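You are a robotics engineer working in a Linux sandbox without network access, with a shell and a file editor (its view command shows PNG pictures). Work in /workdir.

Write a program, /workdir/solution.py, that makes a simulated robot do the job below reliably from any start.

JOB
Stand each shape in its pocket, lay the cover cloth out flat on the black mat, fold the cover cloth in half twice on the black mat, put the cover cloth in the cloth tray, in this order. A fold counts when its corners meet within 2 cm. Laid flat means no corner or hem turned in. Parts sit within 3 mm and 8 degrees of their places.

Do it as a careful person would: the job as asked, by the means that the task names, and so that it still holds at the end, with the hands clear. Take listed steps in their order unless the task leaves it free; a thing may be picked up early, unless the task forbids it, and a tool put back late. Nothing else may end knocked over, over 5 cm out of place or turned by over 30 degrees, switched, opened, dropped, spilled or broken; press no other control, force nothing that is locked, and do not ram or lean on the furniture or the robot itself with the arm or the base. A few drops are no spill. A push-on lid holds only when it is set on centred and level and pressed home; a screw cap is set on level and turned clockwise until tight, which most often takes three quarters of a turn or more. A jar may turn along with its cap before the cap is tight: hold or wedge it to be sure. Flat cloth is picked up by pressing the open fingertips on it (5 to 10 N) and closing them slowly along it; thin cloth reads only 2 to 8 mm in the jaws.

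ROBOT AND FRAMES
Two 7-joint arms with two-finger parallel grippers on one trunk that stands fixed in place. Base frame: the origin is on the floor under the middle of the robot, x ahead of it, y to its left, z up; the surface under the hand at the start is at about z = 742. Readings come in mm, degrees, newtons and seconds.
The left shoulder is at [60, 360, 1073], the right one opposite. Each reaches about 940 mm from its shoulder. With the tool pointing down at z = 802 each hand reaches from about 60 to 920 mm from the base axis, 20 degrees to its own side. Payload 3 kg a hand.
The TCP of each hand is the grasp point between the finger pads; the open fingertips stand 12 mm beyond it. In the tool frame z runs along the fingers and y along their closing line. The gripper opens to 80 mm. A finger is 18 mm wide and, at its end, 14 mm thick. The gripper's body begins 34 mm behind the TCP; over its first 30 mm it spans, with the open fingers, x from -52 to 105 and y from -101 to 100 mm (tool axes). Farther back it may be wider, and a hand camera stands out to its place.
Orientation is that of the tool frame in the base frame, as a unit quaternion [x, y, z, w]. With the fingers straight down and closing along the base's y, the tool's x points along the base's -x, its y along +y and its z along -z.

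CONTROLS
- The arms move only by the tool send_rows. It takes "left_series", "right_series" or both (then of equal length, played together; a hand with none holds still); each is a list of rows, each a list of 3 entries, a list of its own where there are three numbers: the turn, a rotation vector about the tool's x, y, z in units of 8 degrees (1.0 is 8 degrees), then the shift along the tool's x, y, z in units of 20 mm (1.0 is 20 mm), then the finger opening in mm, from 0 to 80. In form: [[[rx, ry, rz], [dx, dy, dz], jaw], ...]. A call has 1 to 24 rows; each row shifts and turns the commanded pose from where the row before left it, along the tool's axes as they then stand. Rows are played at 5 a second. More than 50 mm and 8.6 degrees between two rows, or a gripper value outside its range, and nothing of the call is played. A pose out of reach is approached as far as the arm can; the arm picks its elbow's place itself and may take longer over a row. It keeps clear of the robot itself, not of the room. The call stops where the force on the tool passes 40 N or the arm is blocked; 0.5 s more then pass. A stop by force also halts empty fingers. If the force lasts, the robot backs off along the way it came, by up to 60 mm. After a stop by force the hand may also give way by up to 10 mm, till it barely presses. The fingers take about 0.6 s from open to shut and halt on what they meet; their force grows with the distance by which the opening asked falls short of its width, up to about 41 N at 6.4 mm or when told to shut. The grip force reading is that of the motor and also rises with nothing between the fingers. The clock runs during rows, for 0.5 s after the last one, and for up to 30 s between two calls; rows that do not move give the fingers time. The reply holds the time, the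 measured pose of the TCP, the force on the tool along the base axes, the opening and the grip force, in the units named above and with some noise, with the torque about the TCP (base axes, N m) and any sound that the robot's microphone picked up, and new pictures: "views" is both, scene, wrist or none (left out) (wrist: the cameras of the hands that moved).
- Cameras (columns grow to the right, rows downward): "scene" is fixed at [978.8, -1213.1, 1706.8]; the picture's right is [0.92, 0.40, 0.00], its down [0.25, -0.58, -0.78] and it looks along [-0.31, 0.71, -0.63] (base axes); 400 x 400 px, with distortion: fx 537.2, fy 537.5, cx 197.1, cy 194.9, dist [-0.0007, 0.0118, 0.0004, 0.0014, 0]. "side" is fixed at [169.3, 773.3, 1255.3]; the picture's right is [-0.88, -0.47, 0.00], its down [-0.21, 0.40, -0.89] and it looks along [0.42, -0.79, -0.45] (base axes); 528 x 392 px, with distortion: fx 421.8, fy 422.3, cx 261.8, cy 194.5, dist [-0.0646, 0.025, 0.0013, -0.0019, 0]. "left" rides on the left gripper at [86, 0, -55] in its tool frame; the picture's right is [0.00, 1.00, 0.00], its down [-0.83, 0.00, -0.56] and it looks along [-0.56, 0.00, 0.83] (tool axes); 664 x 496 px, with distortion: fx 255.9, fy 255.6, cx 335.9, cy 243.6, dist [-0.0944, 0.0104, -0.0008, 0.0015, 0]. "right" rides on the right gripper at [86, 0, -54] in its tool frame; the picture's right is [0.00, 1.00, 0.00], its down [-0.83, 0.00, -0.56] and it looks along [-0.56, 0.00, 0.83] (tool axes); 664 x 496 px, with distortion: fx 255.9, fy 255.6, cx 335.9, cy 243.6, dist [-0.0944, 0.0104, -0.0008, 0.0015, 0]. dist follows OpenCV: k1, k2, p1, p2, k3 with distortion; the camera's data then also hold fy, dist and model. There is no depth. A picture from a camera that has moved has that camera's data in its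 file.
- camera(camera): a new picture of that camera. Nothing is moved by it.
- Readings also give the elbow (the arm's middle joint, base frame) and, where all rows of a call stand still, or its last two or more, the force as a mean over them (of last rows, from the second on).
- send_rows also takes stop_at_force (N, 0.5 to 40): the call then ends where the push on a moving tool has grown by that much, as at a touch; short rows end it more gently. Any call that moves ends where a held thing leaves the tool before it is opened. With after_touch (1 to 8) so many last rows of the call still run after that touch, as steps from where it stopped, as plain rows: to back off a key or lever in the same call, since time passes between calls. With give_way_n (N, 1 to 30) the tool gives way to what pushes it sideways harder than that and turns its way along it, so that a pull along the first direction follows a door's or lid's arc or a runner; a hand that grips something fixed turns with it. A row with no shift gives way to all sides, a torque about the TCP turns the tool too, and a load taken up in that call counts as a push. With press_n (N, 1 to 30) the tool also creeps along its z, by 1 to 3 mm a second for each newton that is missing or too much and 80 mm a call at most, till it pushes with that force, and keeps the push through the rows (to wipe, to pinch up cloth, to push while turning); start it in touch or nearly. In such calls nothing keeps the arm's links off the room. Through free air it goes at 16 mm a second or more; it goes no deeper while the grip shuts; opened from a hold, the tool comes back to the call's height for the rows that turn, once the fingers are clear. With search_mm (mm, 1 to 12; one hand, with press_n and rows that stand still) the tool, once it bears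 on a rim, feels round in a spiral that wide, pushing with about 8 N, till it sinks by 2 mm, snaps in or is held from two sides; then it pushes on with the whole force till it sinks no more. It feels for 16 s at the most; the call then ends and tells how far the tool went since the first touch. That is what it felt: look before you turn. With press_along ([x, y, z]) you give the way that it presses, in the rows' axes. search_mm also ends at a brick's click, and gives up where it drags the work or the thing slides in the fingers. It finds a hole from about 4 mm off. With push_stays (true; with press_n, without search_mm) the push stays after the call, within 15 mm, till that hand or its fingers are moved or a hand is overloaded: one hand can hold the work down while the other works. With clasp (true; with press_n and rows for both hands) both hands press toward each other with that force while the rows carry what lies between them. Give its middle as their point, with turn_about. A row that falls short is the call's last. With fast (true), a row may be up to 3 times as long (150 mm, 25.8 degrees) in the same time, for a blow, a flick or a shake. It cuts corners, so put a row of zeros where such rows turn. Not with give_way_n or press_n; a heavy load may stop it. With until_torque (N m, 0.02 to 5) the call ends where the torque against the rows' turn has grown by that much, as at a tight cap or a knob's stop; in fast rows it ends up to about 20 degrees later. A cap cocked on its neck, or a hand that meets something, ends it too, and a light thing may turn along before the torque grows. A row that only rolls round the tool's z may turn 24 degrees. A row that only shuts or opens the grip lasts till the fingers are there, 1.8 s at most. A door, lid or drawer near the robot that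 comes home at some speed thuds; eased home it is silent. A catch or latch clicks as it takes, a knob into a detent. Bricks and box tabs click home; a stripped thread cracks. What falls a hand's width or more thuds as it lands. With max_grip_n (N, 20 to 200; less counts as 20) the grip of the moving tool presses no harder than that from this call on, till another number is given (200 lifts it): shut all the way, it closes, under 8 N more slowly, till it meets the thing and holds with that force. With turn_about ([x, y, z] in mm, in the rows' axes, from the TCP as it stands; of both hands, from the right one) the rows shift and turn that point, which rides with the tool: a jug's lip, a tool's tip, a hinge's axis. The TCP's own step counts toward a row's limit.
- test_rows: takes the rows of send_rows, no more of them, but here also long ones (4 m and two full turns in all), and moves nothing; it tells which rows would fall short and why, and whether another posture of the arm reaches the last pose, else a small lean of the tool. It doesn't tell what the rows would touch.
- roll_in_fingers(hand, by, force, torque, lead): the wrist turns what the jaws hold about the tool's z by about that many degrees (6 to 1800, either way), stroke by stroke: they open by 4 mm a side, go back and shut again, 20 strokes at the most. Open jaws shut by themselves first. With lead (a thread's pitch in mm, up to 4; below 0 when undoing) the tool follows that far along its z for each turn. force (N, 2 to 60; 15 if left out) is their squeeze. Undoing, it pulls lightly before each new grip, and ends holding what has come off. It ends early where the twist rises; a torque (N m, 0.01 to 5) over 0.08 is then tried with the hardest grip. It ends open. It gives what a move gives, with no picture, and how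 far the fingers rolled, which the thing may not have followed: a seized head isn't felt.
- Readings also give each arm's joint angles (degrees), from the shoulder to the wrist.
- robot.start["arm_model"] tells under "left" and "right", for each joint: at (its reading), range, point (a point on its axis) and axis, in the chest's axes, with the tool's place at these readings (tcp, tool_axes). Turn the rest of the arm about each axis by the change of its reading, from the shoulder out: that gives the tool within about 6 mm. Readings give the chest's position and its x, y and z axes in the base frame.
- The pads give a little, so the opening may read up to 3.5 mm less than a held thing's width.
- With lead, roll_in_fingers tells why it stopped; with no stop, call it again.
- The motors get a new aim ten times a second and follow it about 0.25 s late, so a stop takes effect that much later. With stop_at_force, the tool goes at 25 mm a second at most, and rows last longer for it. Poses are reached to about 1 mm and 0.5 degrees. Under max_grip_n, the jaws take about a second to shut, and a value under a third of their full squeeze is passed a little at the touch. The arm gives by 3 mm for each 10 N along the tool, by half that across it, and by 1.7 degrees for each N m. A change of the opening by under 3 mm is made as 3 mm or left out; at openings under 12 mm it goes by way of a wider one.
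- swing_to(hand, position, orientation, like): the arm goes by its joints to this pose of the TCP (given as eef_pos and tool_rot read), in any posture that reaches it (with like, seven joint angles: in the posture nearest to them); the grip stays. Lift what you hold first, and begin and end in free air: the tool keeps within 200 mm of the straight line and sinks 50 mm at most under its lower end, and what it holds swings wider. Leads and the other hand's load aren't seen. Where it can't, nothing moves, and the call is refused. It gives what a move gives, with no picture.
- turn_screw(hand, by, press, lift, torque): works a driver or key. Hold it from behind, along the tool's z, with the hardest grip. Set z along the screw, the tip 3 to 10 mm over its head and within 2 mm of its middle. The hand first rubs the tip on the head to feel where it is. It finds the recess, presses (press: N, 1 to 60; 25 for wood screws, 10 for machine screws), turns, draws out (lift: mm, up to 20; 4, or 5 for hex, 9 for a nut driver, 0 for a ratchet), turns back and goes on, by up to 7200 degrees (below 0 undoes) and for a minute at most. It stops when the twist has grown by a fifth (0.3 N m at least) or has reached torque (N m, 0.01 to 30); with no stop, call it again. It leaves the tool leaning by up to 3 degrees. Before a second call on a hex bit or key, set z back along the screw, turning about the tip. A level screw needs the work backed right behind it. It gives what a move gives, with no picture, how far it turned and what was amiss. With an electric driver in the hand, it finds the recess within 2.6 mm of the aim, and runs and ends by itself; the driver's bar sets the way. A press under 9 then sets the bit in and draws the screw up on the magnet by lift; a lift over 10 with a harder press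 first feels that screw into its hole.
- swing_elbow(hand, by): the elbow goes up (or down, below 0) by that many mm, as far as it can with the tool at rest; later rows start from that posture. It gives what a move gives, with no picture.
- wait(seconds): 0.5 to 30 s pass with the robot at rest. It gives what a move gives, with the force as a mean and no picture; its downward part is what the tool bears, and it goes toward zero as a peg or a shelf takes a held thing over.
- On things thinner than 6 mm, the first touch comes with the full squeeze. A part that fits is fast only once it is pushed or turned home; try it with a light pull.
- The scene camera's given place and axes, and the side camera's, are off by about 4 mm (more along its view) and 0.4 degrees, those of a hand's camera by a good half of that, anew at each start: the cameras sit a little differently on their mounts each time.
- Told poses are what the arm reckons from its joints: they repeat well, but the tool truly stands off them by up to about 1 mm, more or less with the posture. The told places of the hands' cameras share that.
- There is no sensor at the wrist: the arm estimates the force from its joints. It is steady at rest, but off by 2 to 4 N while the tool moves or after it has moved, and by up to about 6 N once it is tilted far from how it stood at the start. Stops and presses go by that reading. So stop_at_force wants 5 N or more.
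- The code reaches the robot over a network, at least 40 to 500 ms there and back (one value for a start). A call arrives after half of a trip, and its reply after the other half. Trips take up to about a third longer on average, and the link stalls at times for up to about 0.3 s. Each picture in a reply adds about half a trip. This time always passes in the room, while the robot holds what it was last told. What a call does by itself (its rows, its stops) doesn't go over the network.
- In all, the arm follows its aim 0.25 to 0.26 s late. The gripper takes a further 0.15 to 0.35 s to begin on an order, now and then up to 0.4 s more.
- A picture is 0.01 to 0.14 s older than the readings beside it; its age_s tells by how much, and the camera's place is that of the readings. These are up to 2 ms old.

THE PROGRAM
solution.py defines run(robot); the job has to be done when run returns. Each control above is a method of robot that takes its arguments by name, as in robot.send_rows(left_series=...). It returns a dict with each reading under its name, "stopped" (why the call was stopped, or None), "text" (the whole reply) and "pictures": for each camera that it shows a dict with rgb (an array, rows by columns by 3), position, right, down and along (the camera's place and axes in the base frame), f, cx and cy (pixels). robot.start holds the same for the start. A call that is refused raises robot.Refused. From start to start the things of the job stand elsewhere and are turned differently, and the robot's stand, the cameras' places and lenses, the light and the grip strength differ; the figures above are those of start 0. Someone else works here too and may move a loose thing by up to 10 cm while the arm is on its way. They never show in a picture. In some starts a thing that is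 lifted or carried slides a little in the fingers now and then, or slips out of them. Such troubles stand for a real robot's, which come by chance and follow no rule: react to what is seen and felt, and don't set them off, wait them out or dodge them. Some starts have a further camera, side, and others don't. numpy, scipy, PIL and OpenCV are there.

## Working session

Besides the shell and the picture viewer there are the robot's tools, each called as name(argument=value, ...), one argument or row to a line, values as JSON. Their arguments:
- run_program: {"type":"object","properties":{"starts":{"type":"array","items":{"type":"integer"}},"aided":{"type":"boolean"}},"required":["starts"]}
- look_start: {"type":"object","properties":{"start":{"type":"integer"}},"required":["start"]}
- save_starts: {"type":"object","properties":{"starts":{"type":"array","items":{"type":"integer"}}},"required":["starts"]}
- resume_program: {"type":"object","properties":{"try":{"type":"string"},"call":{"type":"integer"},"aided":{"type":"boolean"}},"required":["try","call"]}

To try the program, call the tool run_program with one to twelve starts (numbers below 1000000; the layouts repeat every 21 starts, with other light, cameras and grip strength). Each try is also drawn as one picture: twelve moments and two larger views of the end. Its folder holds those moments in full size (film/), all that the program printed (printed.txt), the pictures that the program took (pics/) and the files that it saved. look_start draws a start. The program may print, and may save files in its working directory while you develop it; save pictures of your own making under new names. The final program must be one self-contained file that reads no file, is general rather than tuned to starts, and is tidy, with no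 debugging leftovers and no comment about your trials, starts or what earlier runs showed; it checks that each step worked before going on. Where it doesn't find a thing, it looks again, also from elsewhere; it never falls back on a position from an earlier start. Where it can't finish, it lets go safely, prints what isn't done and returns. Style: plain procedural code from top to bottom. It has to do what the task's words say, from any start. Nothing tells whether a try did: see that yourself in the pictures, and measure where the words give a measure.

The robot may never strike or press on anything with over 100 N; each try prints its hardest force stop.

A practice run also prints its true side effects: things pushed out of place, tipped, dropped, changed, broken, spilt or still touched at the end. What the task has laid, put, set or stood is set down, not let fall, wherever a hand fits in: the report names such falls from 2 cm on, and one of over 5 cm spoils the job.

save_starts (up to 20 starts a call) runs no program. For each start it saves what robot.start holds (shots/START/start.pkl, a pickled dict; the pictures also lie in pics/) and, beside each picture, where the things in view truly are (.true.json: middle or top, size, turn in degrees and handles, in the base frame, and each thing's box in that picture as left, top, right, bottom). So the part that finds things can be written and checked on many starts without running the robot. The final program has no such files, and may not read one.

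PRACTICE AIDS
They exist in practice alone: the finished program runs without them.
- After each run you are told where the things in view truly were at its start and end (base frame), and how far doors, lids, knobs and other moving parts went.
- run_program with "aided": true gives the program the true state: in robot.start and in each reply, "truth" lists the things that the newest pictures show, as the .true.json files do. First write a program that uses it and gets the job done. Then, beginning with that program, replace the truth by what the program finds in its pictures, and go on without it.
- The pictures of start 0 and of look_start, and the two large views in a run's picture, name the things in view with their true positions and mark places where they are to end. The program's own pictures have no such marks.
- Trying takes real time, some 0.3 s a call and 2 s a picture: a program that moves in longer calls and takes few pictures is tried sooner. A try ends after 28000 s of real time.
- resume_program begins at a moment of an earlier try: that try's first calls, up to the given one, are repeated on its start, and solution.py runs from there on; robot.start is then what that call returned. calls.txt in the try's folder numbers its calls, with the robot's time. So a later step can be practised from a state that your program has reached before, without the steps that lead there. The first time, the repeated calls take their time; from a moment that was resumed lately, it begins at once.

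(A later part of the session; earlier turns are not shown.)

View /workdir/out/m1.png

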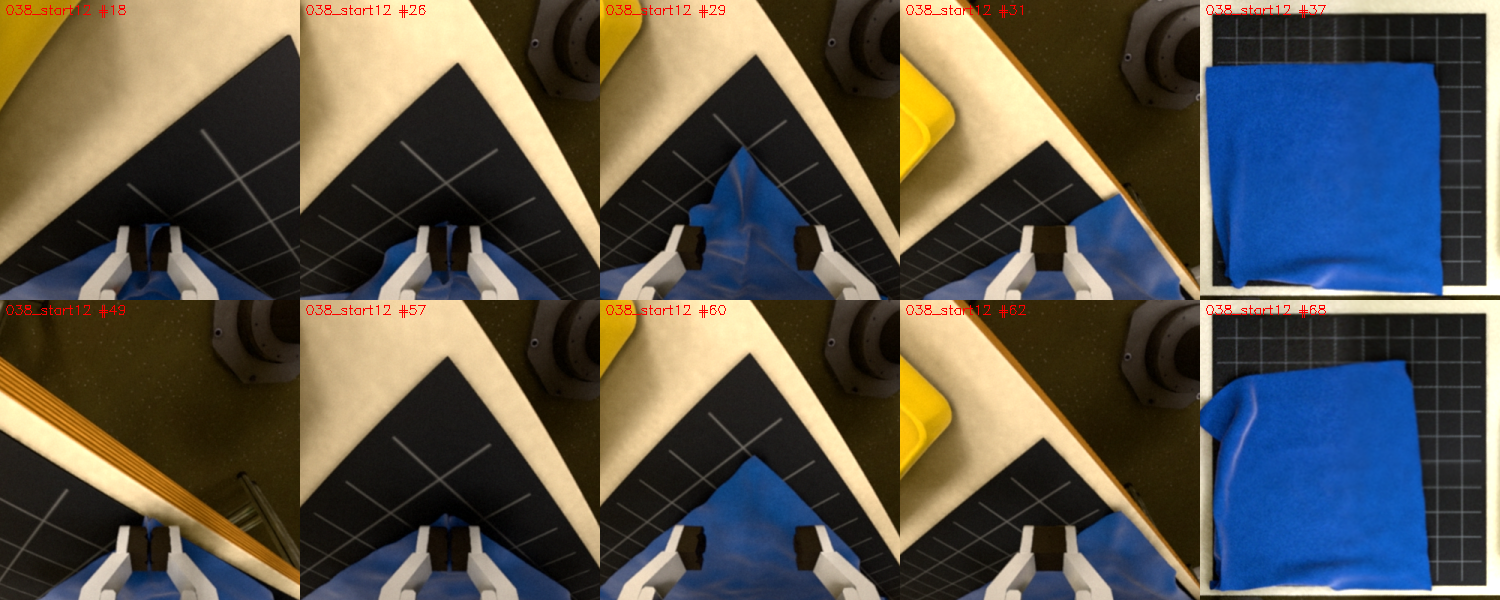

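```bash
cd /workdir && ls . src dev && wc -l src/*.py && cat src/a_base.py
```

```text
.:
__pycache__
dev
out
pics
runs
shots
solution.py
src
start0

dev:
base0.py
base1.py
build.sh
cl.sh
colstat.py
crop.py
e1.py
e10.py
e11.py
e12.py
e13.py
e14.py
e15.py
e16.py
e17.py
e2.py
e3.py
e4.py
e5.py
e6.py
e7.py
e8.py
e9.py
ed.py
lg.sh
m_fall.py
m_flat.py
m_gap.py
m_shapes.py
m_x.py
mont.py
off.py
rs.sh
show.sh
summ.py
t1.py
t10.py
t11.py
t12.py
t2.py
t3.py
t4.py
t5.py
t6.py
t7.py
t8.py
t9.py
v1.py
v2.py
vis.py

src:
a_base.py
b_shapes.py
c_cloth.py
z_main.py
  427 src/a_base.py
  642 src/b_shapes.py
  387 src/c_cloth.py
    6 src/z_main.py
 1462 total
"""Stands eight shapes in their pockets, lays the cloth flat, folds it twice and puts it in the tray.

Lengths are in mm and angles in degrees, in the base frame. A pose is the array
[x, y, z, yaw, lean_x, lean_y, jaw]: yaw is the heading in which the hand's camera faces, and lean is
how far the fingers point away from straight down, as a vector in the plane of the table.
"""
import itertools

import cv2
import numpy as np
from scipy.optimize import least_squares
from scipy.spatial.transform import Rotation
import time, pickle, traceback  #D

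HANDS = ("left", "right")
SIDE = {"left": 1.0, "right": -1.0}
OTHER = {"left": "right", "right": "left"}
TABLE_Z = 740.0
MAT_Z = 742.0
MAT_HALF = 218.0
GRID_LINES = np.arange(-180, 181, 40.0)

READINGS = {}                                       # the robot's latest readings
ASKED_JAW = {}                                      # the opening last asked of each hand
MOUNT = {hand: np.zeros(6) for hand in HANDS}       # turn and shift of each camera on its mount
PLACES = {}                                         # where things were last seen


class Trouble(Exception):
    """A step did not work out."""


DEV = {'t0': time.time(), 'n': 0}  #D
def log(*a):  #D
    if 'file' not in DEV: DEV['file'] = open('log.txt', 'w'); np.set_printoptions(precision=1, suppress=True, linewidth=250)  #D
    print('%6.1f %4d #%d' % (READINGS.get('t', 0), time.time() - DEV['t0'], DEV['n'] - 1), *[str(x).replace('\n', '') for x in a], file=DEV['file'], flush=True)  #D
def truth(name):  #D
    return next((t for t in READINGS.get('truth') or [] if t['name'] == name), {})  #D
# ---------------------------------------------------------------- geometry

def norm(vector):
    return float(np.linalg.norm(vector))


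def unit(vector):
    return np.asarray(vector, float) / max(norm(vector), 1e-9)


def wrap(angle, period=360.0):
    return (angle + period / 2) % period - period / 2


def heading(vector):
    return float(np.degrees(np.arctan2(vector[1], vector[0])))


def toward(angle):
    return np.stack([np.cos(np.radians(angle)), np.sin(np.radians(angle))], -1)


def placed(points, place):
    """Points of a thing's own plane, with the thing at place = (x, y, yaw)."""
    return np.asarray(points, float) @ np.array([toward(place[2]), toward(place[2] + 90)]) + place[:2]


def at_height(points, z):
    points = np.asarray(points, float)
    return np.concatenate([points, np.full(points.shape[:-1] + (1,), z)], -1)


def rectangle(half_x, half_y):
    return np.array([[half_x, half_y], [-half_x, half_y], [-half_x, -half_y], [half_x, -half_y]], float)


def hull(points):
    points = np.asarray(points, float)
    return points[cv2.convexHull(points.astype(np.float32), returnPoints=False)[:, 0]]


def ring_points(ring, count):
    """So many points, evenly spread along a closed line."""
    ring = np.vstack([ring, ring[:1]])
    way = np.append(0, np.cumsum(np.linalg.norm(np.diff(ring, axis=0), axis=1)))
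    stops = np.linspace(0, way[-1], count, endpoint=False)
    return np.column_stack([np.interp(stops, way, values) for values in ring.T])


def side_normals(polygon):
    """Outward normals of the sides of a counter-clockwise polygon."""
    sides = np.roll(polygon, -1, 0) - polygon
    return sides[:, ::-1] * [1, -1] / np.linalg.norm(sides, axis=1, keepdims=True)


def along_sides(polygon, spacing):
    """Points spread along a polygon's sides, and their outward normals."""
    points, normals = [], []
    for start, end, normal in zip(polygon, np.roll(polygon, -1, 0), side_normals(polygon)):
        count = max(1, round(norm(end - start) / spacing))
        points += [start + (end - start) * (k + 0.5) / count for k in range(count)]
        normals += [normal] * count
    return np.array(points), np.array(normals)


def gap_between(first, second):
    """The room between two convex polygons; below zero where they overlap."""
    ways = np.vstack([side_normals(first), -side_normals(second)]).T
    return float(((second @ ways).min(0) - (first @ ways).max(0)).max())


# ---------------------------------------------------------------- moving

def pose(xy, z, yaw=0.0, lean=(0, 0), jaw=np.nan):
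    return np.array([xy[0], xy[1], z, yaw, lean[0], lean[1], jaw], float)


def shifted(start, by=(0, 0), z=None, up=0.0, jaw=np.nan):
    return pose(start[:2] + by, (start[2] if z is None else z) + up, start[3], start[4:6], jaw)


def lean_matrix(lean):
    return Rotation.from_rotvec([lean[1], -lean[0], 0], degrees=True).as_matrix()


def tool_axes(target):
    spin = Rotation.from_euler("z", target[3], degrees=True).as_matrix()
    return lean_matrix(target[4:6]) @ spin @ np.diag([-1.0, 1.0, -1.0])


def shoulder(hand):
    return np.array([60.0, 360.0 * SIDE[hand], 1073.0])


def outward(hand, xy):
    return unit(np.asarray(xy[:2]) - shoulder(hand)[:2])


def easy_yaw(hand, xy):
    """The yaw in the middle of the wrist's range at this place."""
    return heading(outward(hand, xy)) - 45 * SIDE[hand]


def wrist_yaw(hand, yaw, xy):
    """The yaw within the wrist's range that comes nearest to this heading."""
    middle = easy_yaw(hand, xy)
    return middle + float(np.clip(wrap(yaw - middle), -150, 150))


def spare_reach(hand, target):
    """How much farther the arm could stretch at this pose."""
    fingers = tool_axes(target)[:, 2]
    arm = target[:3] - 207 * fingers - shoulder(hand)
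    along = arm @ fingers
    return 712 - float(np.hypot(along, norm(arm - along * fingers) - 88))


def within_reach(hand, target):
    """The pose, drawn toward the shoulder as far as need be."""
    while spare_reach(hand, target) < 25:
        target = shifted(target, -10 * outward(hand, target), jaw=target[6])
    return target


def note(reply):
    READINGS.update(reply)
    DEV['n'] += 1  #D
    return reply


def where(hand):
    axes = Rotation.from_quat(READINGS[hand + "_tool_rot"]).as_matrix()
    position = READINGS[hand + "_eef_pos"]
    lean = unit(axes[:2, 2]) * np.degrees(np.arccos(np.clip(-axes[2, 2], -1, 1)))
    yaw = heading(-(lean_matrix(lean).T @ axes)[:2, 0])
    by_joint = heading(outward(hand, position)) + SIDE[hand] * READINGS[hand + "_joint angles"][6]
    return pose(position, position[2], by_joint + wrap(yaw - by_joint), lean, ASKED_JAW.get(hand, opening(hand)))


def opening(hand):
    return float(np.clip(READINGS[hand + "_grip_width"], 0, 80))


def move(robot, paths, step=45.0, **options):
    """Leads each hand through its poses, the hands in step with each other. Tells whether all arrived."""
    paths = {hand: np.vstack([where(hand), path]) for hand, path in paths.items()}
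    turn_step = 22.0 if options.get("fast") else 7.8
    rows = {hand: [] for hand in paths}
    for leg in range(1, len(next(iter(paths.values())))):
        changes = [path[leg] - path[leg - 1] for path in paths.values()]
        count = int(max(max(norm(change[:3]) / step, norm(change[3:6] * [1, 1.15, 1.15]) / turn_step)
                        for change in changes)) + 1
        for hand, path in paths.items():
            if np.isnan(path[leg, 6]):
                path[leg, 6] = path[leg - 1, 6]
            between = np.linspace(path[leg - 1], path[leg], count + 1)
            for before, after in zip(between, between[1:]):
                to_tool = tool_axes(before).T
                turn = Rotation.from_matrix(to_tool @ tool_axes(after)).as_rotvec(degrees=True)
                shift = to_tool @ (after[:3] - before[:3])
                rows[hand].append([(turn / 8).tolist(), (shift / 20).tolist(), float(path[leg, 6])])
    for first in range(0, len(next(iter(rows.values()))), 24):
        series = {hand + "_series": rows[hand][first:first + 24] for hand in paths}
        if note(robot.send_rows(**series, **options))["stopped"]:
            log('   stopped:', READINGS['stopped'][:120])  #D
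            break
    ASKED_JAW.update({hand: path[-1, 6] for hand, path in paths.items()})
    misses = [where(hand) - path[-1] for hand, path in paths.items()]
    for (h, w), m in zip(paths.items(), misses): log('  mv', h[0], np.round(w[-1]).astype(int).tolist(), 'err', m[:6], 'F', READINGS[h + '_wrist_force'], 'w', opening(h), READINGS[h + '_grip_force'], 'q', np.round(READINGS[h + '_joint angles']).astype(int).tolist(), READINGS['text'].split('chest axes')[1].partition('\n')[2][:300], READINGS['text'][:200] if norm(m[:3]) > 8 and not READINGS['stopped'] else '')  #D
    return not READINGS["stopped"] and all(norm(miss[:3]) < 8 and norm(miss[3:6]) < 4 for miss in misses)


def go(robot, paths, step=45.0, **options):
    """A move that has to arrive; if it merely fell short, it is given a second go."""
    ends = {hand: np.atleast_2d(path)[-1] for hand, path in paths.items()}
    if not move(robot, paths, step, **options) and (READINGS["stopped"] or not move(robot, ends, step, **options)):
        raise Trouble("a hand did not get to its place")


def travel(robot, hand, target):
    """Takes a hand through free air, rising first and sinking last; by its joints if need be."""
    start = where(hand)
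    top = max(start[2], target[2])
    path = [shifted(start, z=min(top, max(start[2], 850))), shifted(target, z=min(top, max(target[2], 850))), target]
    if move(robot, {hand: path}) or move(robot, {hand: [shifted(where(hand), z=path[0][2])] + path[1:]}):
        return
    try:
        note(robot.swing_to(hand=hand, position=path[1][:3].tolist(),
                            orientation=Rotation.from_matrix(tool_axes(target)).as_quat().tolist()))
    except robot.Refused as refusal:
        raise Trouble("a hand cannot get to its place") from refusal
    log('SWUNG', hand, where(hand))  #D
    last = target.copy()
    last[3] = where(hand)[3] + wrap(target[3] - where(hand)[3])
    go(robot, {hand: last})


def hold_still(robot, hands, jaws, **options):
    """Rows that only set the fingers' opening."""
    rows = [[[0, 0, 0], [0, 0, 0], float(jaw)] for jaw in jaws]
    note(robot.send_rows(**{hand + "_series": rows for hand in hands}, **options))
    ASKED_JAW.update({hand: float(jaws[-1]) for hand in hands})
    for h in hands: log('  jaw', h[0], jaws, READINGS[h + '_eef_pos'], 'F', READINGS[h + '_wrist_force'], 'w', opening(h), READINGS[h + '_grip_force'], READINGS['stopped'] or '', READINGS['text'].split('chest axes')[1].partition('\n')[2][:300])  #D


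def stand_aside(robot, hand):
    rest = pose((430, 430 * SIDE[hand]), 1000)
    if norm((where(hand) - rest)[:3]) > 30:
        travel(robot, hand, rest)


# ---------------------------------------------------------------- seeing

def camera_frame(picture, mount=None):
    """The camera's place and its axes (right, down, along), set right by how it sits on its mount."""
    mount = MOUNT[picture["hand"]] if mount is None else mount
    axes = np.array([picture["right"], picture["down"], picture["along"]], float).T
    return picture["position"] + axes @ mount[3:], axes @ Rotation.from_rotvec(mount[:3], degrees=True).as_matrix()


def to_rays(picture, points, mount=None):
    """Points of the room as the pinhole camera sees them, at unit depth."""
    origin, axes = camera_frame(picture, mount)
    local = (points - origin) @ axes
    return local[..., :2] / np.maximum(local[..., 2:], 1e-3)


def to_pixels(picture, points):
    x, y = np.moveaxis(np.clip(to_rays(picture, points), -4, 4), -1, 0)
    k1, k2, p1, p2, k3 = picture["dist"]
    r = x * x + y * y
    gain = 1 + r * (k1 + r * (k2 + r * k3))
    return np.stack([picture["cx"] + picture["f"] * (x * gain + 2 * p1 * x * y + p2 * (r + 2 * x * x)),
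                     picture["cy"] + picture["fy"] * (y * gain + 2 * p2 * x * y + p1 * (r + 2 * y * y))], -1)


def pixel_rays(picture, pixels):
    lens = np.array([[picture["f"], 0, picture["cx"]], [0, picture["fy"], picture["cy"]], [0, 0, 1]])
    return cv2.undistortPointsIter(np.asarray(pixels, float).reshape(-1, 1, 2), lens, np.array(picture["dist"], float),
                                   None, None, (cv2.TERM_CRITERIA_COUNT, 25, 0))[:, 0]


def onto_plane(picture, rays, z, mount=None):
    origin, axes = camera_frame(picture, mount)
    ways = at_height(rays, 1.0) @ axes.T
    return origin[:2] + ways[..., :2] * (z - origin[2]) / np.minimum(ways[..., 2:], -1e-3)


def depth_at(picture, ray, z):
    return float((at_height(onto_plane(picture, ray, z), z) - picture["position"]) @ np.array(picture["along"]))


def prepare(picture, hand, tool):
    """Adds white-balanced colours, and a mask of what the hand's own gripper leaves in view."""
    picture = dict(picture, hand=hand, tool=tool, position=np.array(picture["position"], float))
    rgb = cv2.GaussianBlur(np.asarray(picture["rgb"], np.float32), (0, 0), 0.7)
    height, width = rgb.shape[:2]
    gripper_white = rgb[int(0.92 * height):int(0.98 * height), int(0.3 * width):int(0.7 * width)].mean((0, 1))
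    picture["colour"] = rgb * (gripper_white.mean() / gripper_white)
    picture["hsv"] = cv2.cvtColor(picture["colour"], cv2.COLOR_RGB2HSV)
    picture["grey"] = picture["colour"].mean(2)
    free = np.zeros((height, width), np.uint8)
    free[3:int(0.81 * height), 3:-3] = 1
    half = tool[6] / 2
    tip = [(x, y, z) for x in (-10, 10) for y in (half - 1, half + 16) for z in (17, -9)]
    link = [(x, y, z) for x in (-13, 13) for y, z in ((half + 3, -9), (half + 19, -9), (half / 2 + 8, -38), (half / 2 + 44, -34))]
    for side, part in itertools.product((-1, 1), (tip, link)):
        corners = (np.array(part) * [1, side, 1]) @ tool_axes(tool).T + tool[:3]
        cv2.fillConvexPoly(free, hull(to_pixels(picture, corners)).astype(np.int32), 0)
    picture["free"] = cv2.erode(free, np.ones((5, 5), np.uint8))
    return picture


def look(robot, hand):
    picture = note(robot.camera(camera=hand))["pictures"][hand]
    pickle.dump((picture, hand, shifted(where(hand), jaw=opening(hand)), READINGS.get('truth'), MOUNT, PLACES), open('look%03d.pkl' % (DEV['n'] - 1), 'wb'))  #D
    return prepare(picture, hand, shifted(where(hand), jaw=opening(hand)))


def sample(picture, layer, points):
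    """What a layer of the picture holds at a grid of points of the room; zero outside the picture."""
    pixels = to_pixels(picture, points).astype(np.float32)
    return cv2.remap(np.asarray(layer, np.float32), pixels[..., 0], pixels[..., 1], cv2.INTER_LINEAR)


def floor_grid(low, high, cell, z):
    """The points of a level map whose rows run along x and whose columns run along y."""
    xs, ys = np.arange(low[0], high[0], cell), np.arange(low[1], high[1], cell)
    return at_height(np.stack(np.meshgrid(xs, ys, indexing="ij"), -1), z)


def disc(radius):
    return cv2.getStructuringElement(cv2.MORPH_ELLIPSE, (2 * radius + 1, 2 * radius + 1))


def colour_mask(picture, colour):
    hue, hue_range, least_saturation = colour
    hsv = picture["hsv"]
    return ((abs(wrap(hsv[..., 0] - hue)) < hue_range) & (hsv[..., 1] > least_saturation)
            & (hsv[..., 1] * hsv[..., 2] > 14))


def peak_offsets(response, offsets):
    """Where each row of the response peaks, and how high."""
    rows = np.arange(len(response))
    best = np.clip(response.argmax(1), 1, len(offsets) - 2)
    before, top, after = (response[rows, best + k] for k in (-1, 0, 1))
    fraction = np.clip((after - before) / np.maximum(4 * top - 2 * before - 2 * after, 1e-6), -0.5, 0.5)
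    return offsets[best] + fraction * (offsets[1] - offsets[0]), top


# ---------------------------------------------------------------- the mat and the cameras' mounts

def mat_outline():
    return PLACES["mat"] + rectangle(MAT_HALF, MAT_HALF)


def locate_mat(pictures):
    """The middle of the dark square with light table all round it."""
    grid = floor_grid((100, -650), (1100, 450), 4.0, MAT_Z)
    dark = np.zeros(grid.shape[:2], np.float32)
    for picture in pictures:
        red = picture["colour"][..., 0]
        light = red > 0.5 * np.percentile(red[picture["free"] > 0], 92)
        dark += sample(picture, np.where(light, -1.0, 1.0) * picture["free"], grid)
    offsets = abs(np.arange(-60, 61) * 4.0)
    beyond = np.maximum.outer(offsets, offsets) - MAT_HALF
    pattern = -np.sign(beyond) * (abs(beyond) < 16)
    score = cv2.filter2D(np.clip(dark, -1, 1), -1, pattern / abs(pattern).sum(), borderType=cv2.BORDER_CONSTANT)
    log('mat score', score.max())  #D
    if score.max() < 0.45:
        raise Trouble("the mat is not to be seen")
    return grid[np.unravel_index(score.argmax(), score.shape)][:2]


def trace_grid(picture, mat, search):
    """Finds the mat's printed lines: the rays to them, their places on the mat and their normals."""
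    lines = np.array([(line, along) for line in GRID_LINES for along in np.arange(-205, 206, 10.0)])
    points = np.vstack([lines, lines[:, ::-1]])
    normals = np.repeat(np.eye(2), len(lines), 0)
    offsets = np.arange(-search - 4, search + 4.1, 0.5)
    probes = at_height(placed(points[:, None] + normals[:, None] * offsets[:, None], mat), MAT_Z)
    grey = cv2.GaussianBlur(sample(picture, picture["grey"], probes), (5, 1), 1.2)
    ridge = grey[:, 8:-8] / (np.maximum(grey[:, :-16], grey[:, 16:]) + 3)
    found, strength = peak_offsets(grey[:, 8:-8] * (ridge > 1.12), offsets[8:-8])
    plain = picture["free"] * (picture["hsv"][..., 1] * picture["hsv"][..., 2] < 16)
    seen = at_height(placed(points + normals * found[:, None], mat), MAT_Z)
    near = np.linalg.norm(seen - picture["position"], axis=1) < 1.7 * (picture["position"][2] - MAT_Z)
    good = (strength > 0) & near & (sample(picture, plain, probes).min(1) > 0.5)
    return to_rays(picture, seen[good]), points[good], normals[good]


def grid_misfit(guess, traces):
    """Guess holds the mat's place and both mounts; the mounts are expected to be only a little off."""
    mounts = dict(zip(HANDS, guess[3:].reshape(2, 6)))
    misfits = [mount / [0.25, 0.25, 0.25, 2.5, 2.5, 3.5] for mount in mounts.values()]
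    for picture, (rays, points, normals) in traces:
        seen = onto_plane(picture, rays, MAT_Z, mounts[picture["hand"]])
        misfits.append(((seen - placed(points, guess[:3])) * normals).sum(1))
    return np.concatenate(misfits)


def fit_mounts(pictures, middle):
    """Settles the mat's place and the cameras' mounts so that all pictures agree on the grid."""
    guess = np.concatenate([middle, [0], MOUNT["left"], MOUNT["right"]])
    for search in (12, 5, 2):
        traces = [(picture, trace_grid(picture, guess[:3], search)) for picture in pictures]
        guess = least_squares(grid_misfit, guess, args=(traces,), loss="soft_l1", f_scale=0.5).x
        MOUNT.update(zip(HANDS, guess[3:].reshape(2, 6)))
    log('MOUNT', np.round(guess, 2).tolist(), [len(t[1][0]) for t in traces], 'rms', np.median(abs(grid_misfit(guess, traces))), truth('black mat').get('top'))  #D
    return guess[:2]


def study_mat(robot):
    pictures = [look(robot, hand) for hand in HANDS]
    try:
        middle = locate_mat(pictures)
    except Trouble:
        for hand in HANDS:
            travel(robot, hand, pose((600, 200 * SIDE[hand] - 80), 1100, lean=(-12, 0)))
            pictures.append(look(robot, hand))
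        middle = locate_mat(pictures)
    for hand in reversed(HANDS):
        stand_aside(robot, OTHER[hand])
        for offset, yaw in (((-130, 20), 0), ((-60, 150), -80), ((0, 150), -160)):
            spot = middle + np.array(offset) * [1, SIDE[hand]]
            travel(robot, hand, pose(spot, 910, yaw * SIDE[hand]))
            pictures.append(look(robot, hand))
    PLACES["mat"] = fit_mounts(pictures, middle)
```

```bash
cd /workdir && cat src/c_cloth.py
```

```text
# ---------------------------------------------------------------- finding the cloth and the tray

CLOTH_SIDE = 374.0
CLOTH_COLOUR = (220, 20, 0.3)
TRAY = rectangle(125, 125)
TRAY_COLOUR = (50, 10, 0.66)
TRAY_RIM = 775.0
SHAPE_TOPS = 797.0


def largest_contour(mask):
    contours = cv2.findContours(mask.astype(np.uint8), cv2.RETR_EXTERNAL, cv2.CHAIN_APPROX_NONE)[0]
    contour = max(contours, key=cv2.contourArea, default=None)
    return contour[:, 0] if contour is not None and cv2.contourArea(contour) > 1500 else None


def locate_tray(robot):
    """Looks down on the tray's rim, from other places too if it isn't wholly in view."""
    beside = PLACES["mat"] - [0, MAT_HALF + 180]
    views = [PLACES.get("tray", beside)[:2], beside - [100, 120], beside + [120, 0], beside + [0, 120]]
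    for view in views:
        travel(robot, "right", within_reach("right", pose(view + [60, 0], 1000, lean=(-16, 0), jaw=80)))
        picture = look(robot, "right")
        contour = largest_contour(cv2.morphologyEx(colour_mask(picture, TRAY_COLOUR).astype(np.uint8), cv2.MORPH_OPEN, disc(1)))
        if contour is not None:
            rim = onto_plane(picture, pixel_rays(picture, contour), TRAY_RIM)
            middle, size, yaw = cv2.minAreaRect(rim.astype(np.float32))
            log('TRAY', np.array(middle), np.array(size), wrap(yaw, 90) - 90, truth('cloth tray').get('top'), truth('cloth tray').get('yaw'))  #D
            if abs(np.array(size) - 2 * TRAY[0]).max() < 16:
                PLACES["tray"] = np.array([*middle, wrap(yaw, 90) - 90])
                return
    raise Trouble("the tray is not to be seen")


def cloth_share(picture):
    """How much of each pixel the cloth covers, whether it is in shade or has a sheen."""
    inside = colour_mask(picture, CLOTH_COLOUR) & (picture["free"] > 0)
    if not inside.any():
        return np.zeros_like(picture["grey"])
    blueness = cv2.GaussianBlur(picture["colour"] @ np.float32([-0.5, -0.5, 1]), (0, 0), 0.7)
    purity = blueness / (picture["grey"] + 10)
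    share = np.maximum(1.2 * blueness / np.median(blueness[inside]), 0.9 * purity / np.median(purity[inside]))
    return cv2.morphologyEx(np.clip(share, 0, 1), cv2.MORPH_CLOSE, disc(3))


def cloth_outline(pictures, z, around):
    """Points 2 mm apart, counter-clockwise round what the cloth covers at this height in all the pictures."""
    grid = floor_grid(around - 350, around + 350, 1.0, z)
    seen, bare = np.zeros((2, *grid.shape[:2]), np.float32)
    for picture in pictures:
        share = cloth_share(picture)
        seen = np.maximum(seen, sample(picture, share * picture["free"], grid))
        bare = np.maximum(bare, sample(picture, (1 - share) * picture["free"], grid))
    covered = cv2.GaussianBlur(np.minimum(seen, 1 - bare), (0, 0), 1.0)
    contour = largest_contour(covered > 0.45)
    if contour is None:
        raise Trouble("the cloth is not to be seen")
    outline = grid[contour[:, 1], contour[:, 0], :2]
    return ring_points(outline, int(cv2.arcLength(contour, True) / 2))


def true_cloth():  #D
    c = truth('cover cloth')  #D
    return c and ([[int(v) for v in k] for k in c['own_corners']], c['lies_open'], c['top_z'])  #D
def view_cloth(robot):
    """The cloth's outline on the mat, as both hands see it from two places each."""
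    pictures = []
    for offset, yaw in (((-110, 150), -55), ((50, 160), -105)):
        views = {hand: within_reach(hand, pose(PLACES["mat"] + np.array(offset) * [1, SIDE[hand]], 1010, yaw * SIDE[hand], jaw=80))
                 for hand in HANDS}
        go(robot, views)
        pictures += [look(robot, hand) for hand in HANDS]
    log('VIEW', true_cloth())  #D
    return cloth_outline(pictures, MAT_Z + 3, PLACES["mat"])


def find_tips(outline):
    """Where the outline juts out: the place, the way inward, and how much it looks like a corner of the cloth."""
    angles, inward = [], 0
    for reach in (9, 22):
        before, after = ((np.roll(outline, way * reach, 0) - outline) @ [1, 1j] for way in (1, -1))
        angles.append(np.angle(before / after, deg=True) % 360)
        inward = inward + toward(np.angle(after, deg=True) + angles[-1] / 2)
    sharpest = np.min([np.roll(angles[0], shift) for shift in range(-10, 11)], 0)
    flaws = [np.maximum(angle - 95, (80 - angle) / 3).clip(0) for angle in angles]
    return [(outline[k], unit(inward[k]), -flaws[0][k] - flaws[1][k] / 3)
            for k in np.flatnonzero((angles[0] == sharpest) & (angles[0] < 165))]


def fit_corners(outline):
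    """The four-sided figure that fits an outline, and by how much each strays from the other at worst."""
    middle, size, yaw = cv2.minAreaRect(outline.astype(np.float32))
    corners = placed(rectangle(size[0] / 2, size[1] / 2), np.array([*middle, yaw]))
    for _ in range(3):
        normals = side_normals(corners)
        nearest = (outline @ normals.T - (corners * normals).sum(1)).argmax(1)
        lines = []
        for side in range(4):
            points = np.vstack([outline[nearest == side], corners[[side, (side + 1) % 4]]])
            dx, dy, x, y = cv2.fitLine(points.astype(np.float32), cv2.DIST_HUBER, 0, 0.01, 0.01)[:, 0]
            lines.append(np.array([dy, -dx, y * dx - x * dy], float))
        crossings = np.cross(np.roll(lines, 1, 0), lines)
        corners = crossings[:, :2] / crossings[:, 2:]
    figure = corners.astype(np.float32)
    strays = [abs(cv2.pointPolygonTest(figure, tuple(point), True)) for point in outline]
    strays += [np.linalg.norm(outline - corner, axis=1).min() for corner in corners]
    return np.roll(corners, -int(corners.sum(1).argmax()), 0), float(max(strays))


def side_lengths(corners):
    return np.linalg.norm(np.roll(corners, -1, 0) - corners, axis=1)


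# ---------------------------------------------------------------- handling the cloth with both hands

PINCH_Z = MAT_Z + 17
LAY_Z = MAT_Z + 24
HAND_BODY = np.array([(0, 95, -34), (0, -95, -34), (105, 25, -36), (105, -25, -36), (-52, 0, -34), (50, 50, -34),
                      (50, -50, -34)])


def headroom(target):
    """How far the gripper's body stays above the table, the tray and the shapes in the board."""
    points = HAND_BODY @ tool_axes(target).T + target[:3]
    floor = np.full(len(points), MAT_Z)
    for name, outline, top in (("tray", TRAY, TRAY_RIM), ("board", BOARD, SHAPE_TOPS)):
        if name in PLACES:
            local = placed(points[:, :2] - PLACES[name][:2], (0, 0, -PLACES[name][2]))
            floor[(abs(local) < outline[0] + 12).all(1)] = top
    return float((points[:, 2] - floor).min())


def pair(middle, z, facing, gap, jaw=np.nan, splay=(0, 0)):
    """Poses in which the hands face each other, the left one along that heading, each turned further by its splay.

    They lean as far as it takes to keep the wrists apart, to reach, and to stay clear of what stands about;
    down on the mat only so that both fingertips stay level.
    """
    most_tilt = float(np.clip((gap - 140 - 125 * toward(facing)[0] ** 2) / 7, -20, 24))
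    tilts = sorted({min(tilt, most_tilt) for tilt in range(-20, 25, 4)}, key=abs)
    poses = {}
    for hand, turn in zip(HANDS, splay):
        yaw = facing + 90 - 90 * SIDE[hand]
        spot = middle - gap / 2 * toward(yaw)
        options = [pose(spot, z, yaw + turn, lean * outward(hand, spot) - tilt * toward(yaw + turn), jaw)
                   for lean in range(0, 31 if z > PINCH_Z else 1, 5) for tilt in tilts]
        poses[hand] = next((option for option in options if leeway(hand, option) > 10),
                           None)
        if poses[hand] is None:
            poses[hand] = max(options, key=lambda option: leeway(hand, option))
    return poses


def leeway(hand, target):
    """The least of the margins that a pose has, in reach and in headroom."""
    spare = spare_reach(hand, target)
    return min(spare, 555 - spare, headroom(target))


def pair_fits(poses):
    return all(leeway(hand, target) > 5 for hand, target in poses.items())


def drawn_in(middle, way, z, facing, gap):
    """The middle of a pair of hands, moved along the way as far as it takes for them to fit."""
    spots = [middle + along * way for along in range(0, 150, 5)]
    return next((spot for spot in spots if pair_fits(pair(spot, z, facing, gap))), middle)


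def pair_now():
    return pair_at(where("left")[:2], where("right")[:2])


def in_step(pairs):
    return {hand: [poses[hand] for poses in pairs] for hand in HANDS}


def wheel(robot, middle, z, facing, gap, jaw=np.nan, splay=(0, 0), step=45.0):
    """Takes the hands to a new pair of poses, turning them round each other."""
    from_middle, from_facing, from_gap = pair_now()
    states = np.linspace([*from_middle, where("left")[2], from_facing, from_gap], [*middle, z, facing, gap],
                         int(abs(facing - from_facing) / 30) + 2)
    go(robot, in_step([pair(state[:2], *state[2:], jaw, splay) for state in states[1:]]), step)


def pinch(robot, targets, width, feed=(0, 0)):
    """Presses the open fingertips on the cloth and closes them along it, while each hand shifts by the feed
    (ahead, aside). A hand that gets nothing tries again, wider."""
    missing = targets
    for jaw in (width, width + 10, width + 20):
        go(robot, {hand: shifted(target, z=PINCH_Z + 40, jaw=jaw) for hand, target in missing.items()})
        go(robot, {hand: shifted(target, z=PINCH_Z) for hand, target in missing.items()}, step=15)
        hold_still(robot, missing, [jaw] * 6, press_n=8)
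        move(robot, {hand: [shifted(where(hand), part * placed(feed, (0, 0, target[3])), jaw=jaw + part * (14 - jaw))
                            for part in (0.25, 0.5, 0.75, 1)] for hand, target in missing.items()})
        hold_still(robot, missing, [0])
        log('PINCHED', [opening(h) for h in targets], true_cloth())  #D
        missing = {hand: target for hand, target in targets.items() if not holds_cloth(hand)}
        if not missing:
            break
    check_hold(targets)


def holds_cloth(hand):
    return ASKED_JAW.get(hand) == 0 and opening(hand) > 0.9


def check_hold(hands):
    if not all(holds_cloth(hand) for hand in hands):
        raise Trouble("the cloth is not in the fingers")


def pair_at(left, right):
    """The middle, the facing and the gap of hands at these two spots."""
    return (left + right) / 2, wrap(heading(right - left) + 90) - 90, norm(right - left)


def pinch_pair(robot, spots, width, splay=(0, 0), feed=(0, 0)):
    middle, facing, gap = pair_at(*spots)
    wheel(robot, middle, 880, facing, gap, width, splay)
    pinch(robot, pair(middle, PINCH_Z - 3, facing, gap, splay=splay), width, feed)


def release(robot, hands, way, z, width=32):
    """Opens the fingers and draws them off the cloth's edge at this height."""
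    hold_still(robot, hands, [width])
    move(robot, {hand: [shifted(where(hand), along * way, z=z) for along in (8, 36)] for hand in hands}, step=15)
    go(robot, {hand: within_reach(hand, shifted(where(hand), z=880)) for hand in hands})


def swing_down(robot, end, way, facing, gap, hanging, run, splay=(0, 0)):
    """Swings the hanging cloth out, then trails it back along the way while sinking, so that it lands stretched out."""
    z = MAT_Z + hanging + 22
    turn = drawn_in(end - run * way, way, z, facing, gap)
    far = pair(turn, z, facing, gap, splay=splay)
    go(robot, {hand: shifted(far[hand], 49 * round(np.sqrt(hanging) / 4.6) * way) for hand in HANDS}, step=25)
    note(robot.wait(seconds=1.5))
    check_hold(HANDS)
    last = drawn_in(end, -way, LAY_Z, facing, gap)
    heights = [LAY_Z + (z - LAY_Z) * norm(last - end) / run] * (norm(last - end) > 10) + [LAY_Z]
    log('SWING', turn, last, end, gap, true_cloth())  #D
    go(robot, in_step([far] + [pair(last, height, facing, gap, splay=splay) for height in heights]), step=49.5)


# ---------------------------------------------------------------- laying the cloth flat

CORNER_GAP = CLOTH_SIDE - 60        # between the hands, when they hold the two ends of a hem
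AHEAD = np.array([1.0, 0.0])


def cloth_home():
    """Where the middle of the flat cloth is to be: amid the mat, unless the board reaches over that."""
    board, square = placed(BOARD, PLACES["board"]), rectangle(CLOTH_SIDE / 2, CLOTH_SIDE / 2)
    spots = [PLACES["mat"] + shift for shift in itertools.product(range(-16, 17, 4), repeat=2)]
    return max(spots, key=lambda spot: min(gap_between(spot + square, board), 25) - norm(spot - PLACES["mat"]) / 4)


def choose_hem(outline):
    """Spots and splays for the left and the right hand, at the two tips that are likeliest to be the ends of one hem."""
    choices = []
    for left, right in itertools.permutations(find_tips(outline), 2):
        spots = [tip + DEV['inset'] * inward for tip, inward, _ in (left, right)]
        middle, facing, gap = pair_at(*spots)
        if gap < 120 or abs(facing + 90) > 100 or min(spots[0][0], spots[1][0]) < PLACES["mat"][0] - MAT_HALF + 5:
            continue
        most = min(gap - 115, 60)
        splay = [np.clip(wrap(heading(SIDE[hand] * tip[1]) - facing), -most, most) for hand, tip in zip(HANDS, (left, right))]
        length, across = norm(right[0] - left[0]), (outline - left[0]) @ toward(facing + 90)
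        merit = left[2] + right[2] + min(length, CLOTH_SIDE) / 5 - min(max(length - CLOTH_SIDE - 12, 0), 50)
        merit -= min(across.max(), -across.min(), 80) / 2 + middle[0] / 15
        choices.append((merit, spots, splay))
    for merit, spots, splay in sorted(choices, key=lambda choice: -choice[0]):
        middle, facing, gap = pair_at(*spots)
        if pair_fits(pair(middle, PINCH_Z - 3, facing, gap, splay=splay)):
            log('CHOSE', merit, spots, np.array(splay).round())  #D
            return spots, splay
    raise Trouble("the cloth offers no hold for both hands")


def stretch(robot, splay):
    """Lifts the cloth off the mat and parts the hands till it is taut. Gives the gap at which it just hangs straight."""
    middle, facing, gap = pair_now()
    wheel(robot, drawn_in(middle, -AHEAD, 880, facing, gap), 880, facing, gap, splay=splay, step=30)
    middle = np.array([min(PLACES["mat"][0], 600), PLACES["mat"][1]])
    wheel(robot, middle, 1130, -90, gap, splay=splay, step=35)
    check_hold(HANDS)
    move(robot, pair(middle, 1130, -90, CLOTH_SIDE * np.sqrt(2), splay=splay), step=20, stop_at_force=5)
    gap = pair_now()[2] - 7
    log('STRETCHED', gap)  #D
    go(robot, pair(middle, 1130, -90, gap, splay=splay))
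    check_hold(HANDS)
    return gap


def put_cloth_down(robot):
    """Trails whatever the hands still hold across the mat and lets go of it there."""
    holding = [hand for hand in HANDS if holds_cloth(hand)]
    for hand in sorted(HANDS, key=holds_cloth):
        if holding == [hand] and where(hand)[2] > 800:
            way = unit([-1, SIDE[hand] / 2])
            travel(robot, hand, within_reach(hand, pose(PLACES["mat"] - 170 * way, 1150, -90 * SIDE[hand])))
            move(robot, {hand: pose(PLACES["mat"] + 170 * way, LAY_Z, -90 * SIDE[hand])})
        hold_still(robot, [hand], [50])
        holding = [other for other in holding if other != hand]
        move(robot, {hand: within_reach(hand, shifted(where(hand), z=max(where(hand)[2], 880)))})
        stand_aside(robot, hand)


def lies_flat(outline):
    corners, stray = fit_corners(outline)
    log('FLAT?', corners, side_lengths(corners), stray)  #D
    return stray < 9 and abs(side_lengths(corners) - CLOTH_SIDE).max() < 11 and abs(corners - PLACES["mat"]).max() < MAT_HALF + 2


def lay_flat(robot):
    """Spreads the cloth by two tips, over and over, until it lies on the mat as a full square.

    Held by anything but the ends of a hem, it is laid with its free edge toward the robot, where that edge's
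    corners can be got at next.
    """
    homeward = 0
    for _ in range(DEV.get('rounds', 12)):
        try:
            outline = view_cloth(robot)
            if lies_flat(outline):
                return
            spots, splay = choose_hem(outline)
            pinch_pair(robot, spots, DEV['w'], splay, (DEV['feed'], 0))
            splay = np.clip(splay, -35, 35)
            gap = stretch(robot, splay)
            homeward = (homeward + 1) % 3 * (abs(gap - CORNER_GAP) < 20 and splay[0] > 0 > splay[1])
            way = -AHEAD if homeward else AHEAD
            hanging = CLOTH_SIDE - 20
            swing_down(robot, cloth_home() + (CLOTH_SIDE / 2 - 20) * way, way, -90, gap, hanging, hanging + 30 * bool(homeward), splay)
            release(robot, HANDS, way, LAY_Z + 4, 48)
        except Trouble as trouble:
            print("Starting over with the cloth:", trouble)
            log('TROUBLE', trouble)  #D
            put_cloth_down(robot)
    raise Trouble("the cloth does not lie flat")


# ---------------------------------------------------------------- folding the cloth and putting it away

def fold(robot, spots, width, end, way, facing):
    """Pinches up a ridge between two spots, lifts it so that both halves hang down, and lays them out along the way."""
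    pinch_pair(robot, spots, width)
    middle, _, gap = pair_now()
    wheel(robot, middle, 850, facing, gap + 1, step=20)
    end = drawn_in(end, -way, LAY_Z, facing, gap)
    swing_down(robot, end, way, facing, gap + 1, CLOTH_SIDE / 2 - width / 4, 298)


def fold_once(robot, corners):
    far_left, near_left, near_right, far_right = corners
    ends = [(far + near) / 2 + unit(near - far) * (CLOTH_SIDE - norm(near - far)) / 4
            for far, near in ((far_left, near_left), (far_right, near_right))]
    across = unit(ends[1] - ends[0])
    fold(robot, [ends[0] + 11 * across, ends[1] - 11 * across], 40, cloth_home() - 160 * AHEAD, -AHEAD, -90)
    release(robot, HANDS, -AHEAD, LAY_Z + 3)


def fold_again(robot, corners):
    far_left, near_left, near_right, far_right = corners
    spine, hem = (near_left + near_right) / 2, (far_left + far_right) / 2
    across, way = unit(hem - spine), toward(-90)
    fold(robot, [spine + 16 * across, hem - 16 * across], 55, PLACES["mat"] + [-90, -150], way, 0)
    release(robot, HANDS, way, LAY_Z - 4)


def carry_to_tray(robot, corners):
    _, _, near_right, far_right = corners
    yaw = heading(far_right - near_right)
    width = DEV.get('tw', 30)
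    grip = pose((near_right + far_right) / 2 + (DEV.get('bite', 23) - width / 2) * toward(yaw + 90), PINCH_Z, yaw, 3 * toward(yaw + 90))
    travel(robot, "right", shifted(grip, z=850, jaw=width))
    pinch(robot, {"right": grip}, width, (0, DEV.get('tfeed', 0)))
    tray, way = PLACES["tray"][:2], toward(PLACES["tray"][2])
    path = [pose(tray + along * way, z, PLACES["tray"][2] + 90)
            for along, z in ((-220, 935), (-160, 910), (-90, 900), (-10, 835), (45, 778), (72, LAY_Z + 2))]
    go(robot, {"right": [shifted(grip, z=805), shifted(grip, -20 * way, z=900), path[0]]}, step=20)
    note(robot.wait(seconds=1.0))
    check_hold(["right"])
    go(robot, {"right": path[1:]}, step=20)
    release(robot, ["right"], way, LAY_Z - 2)
```

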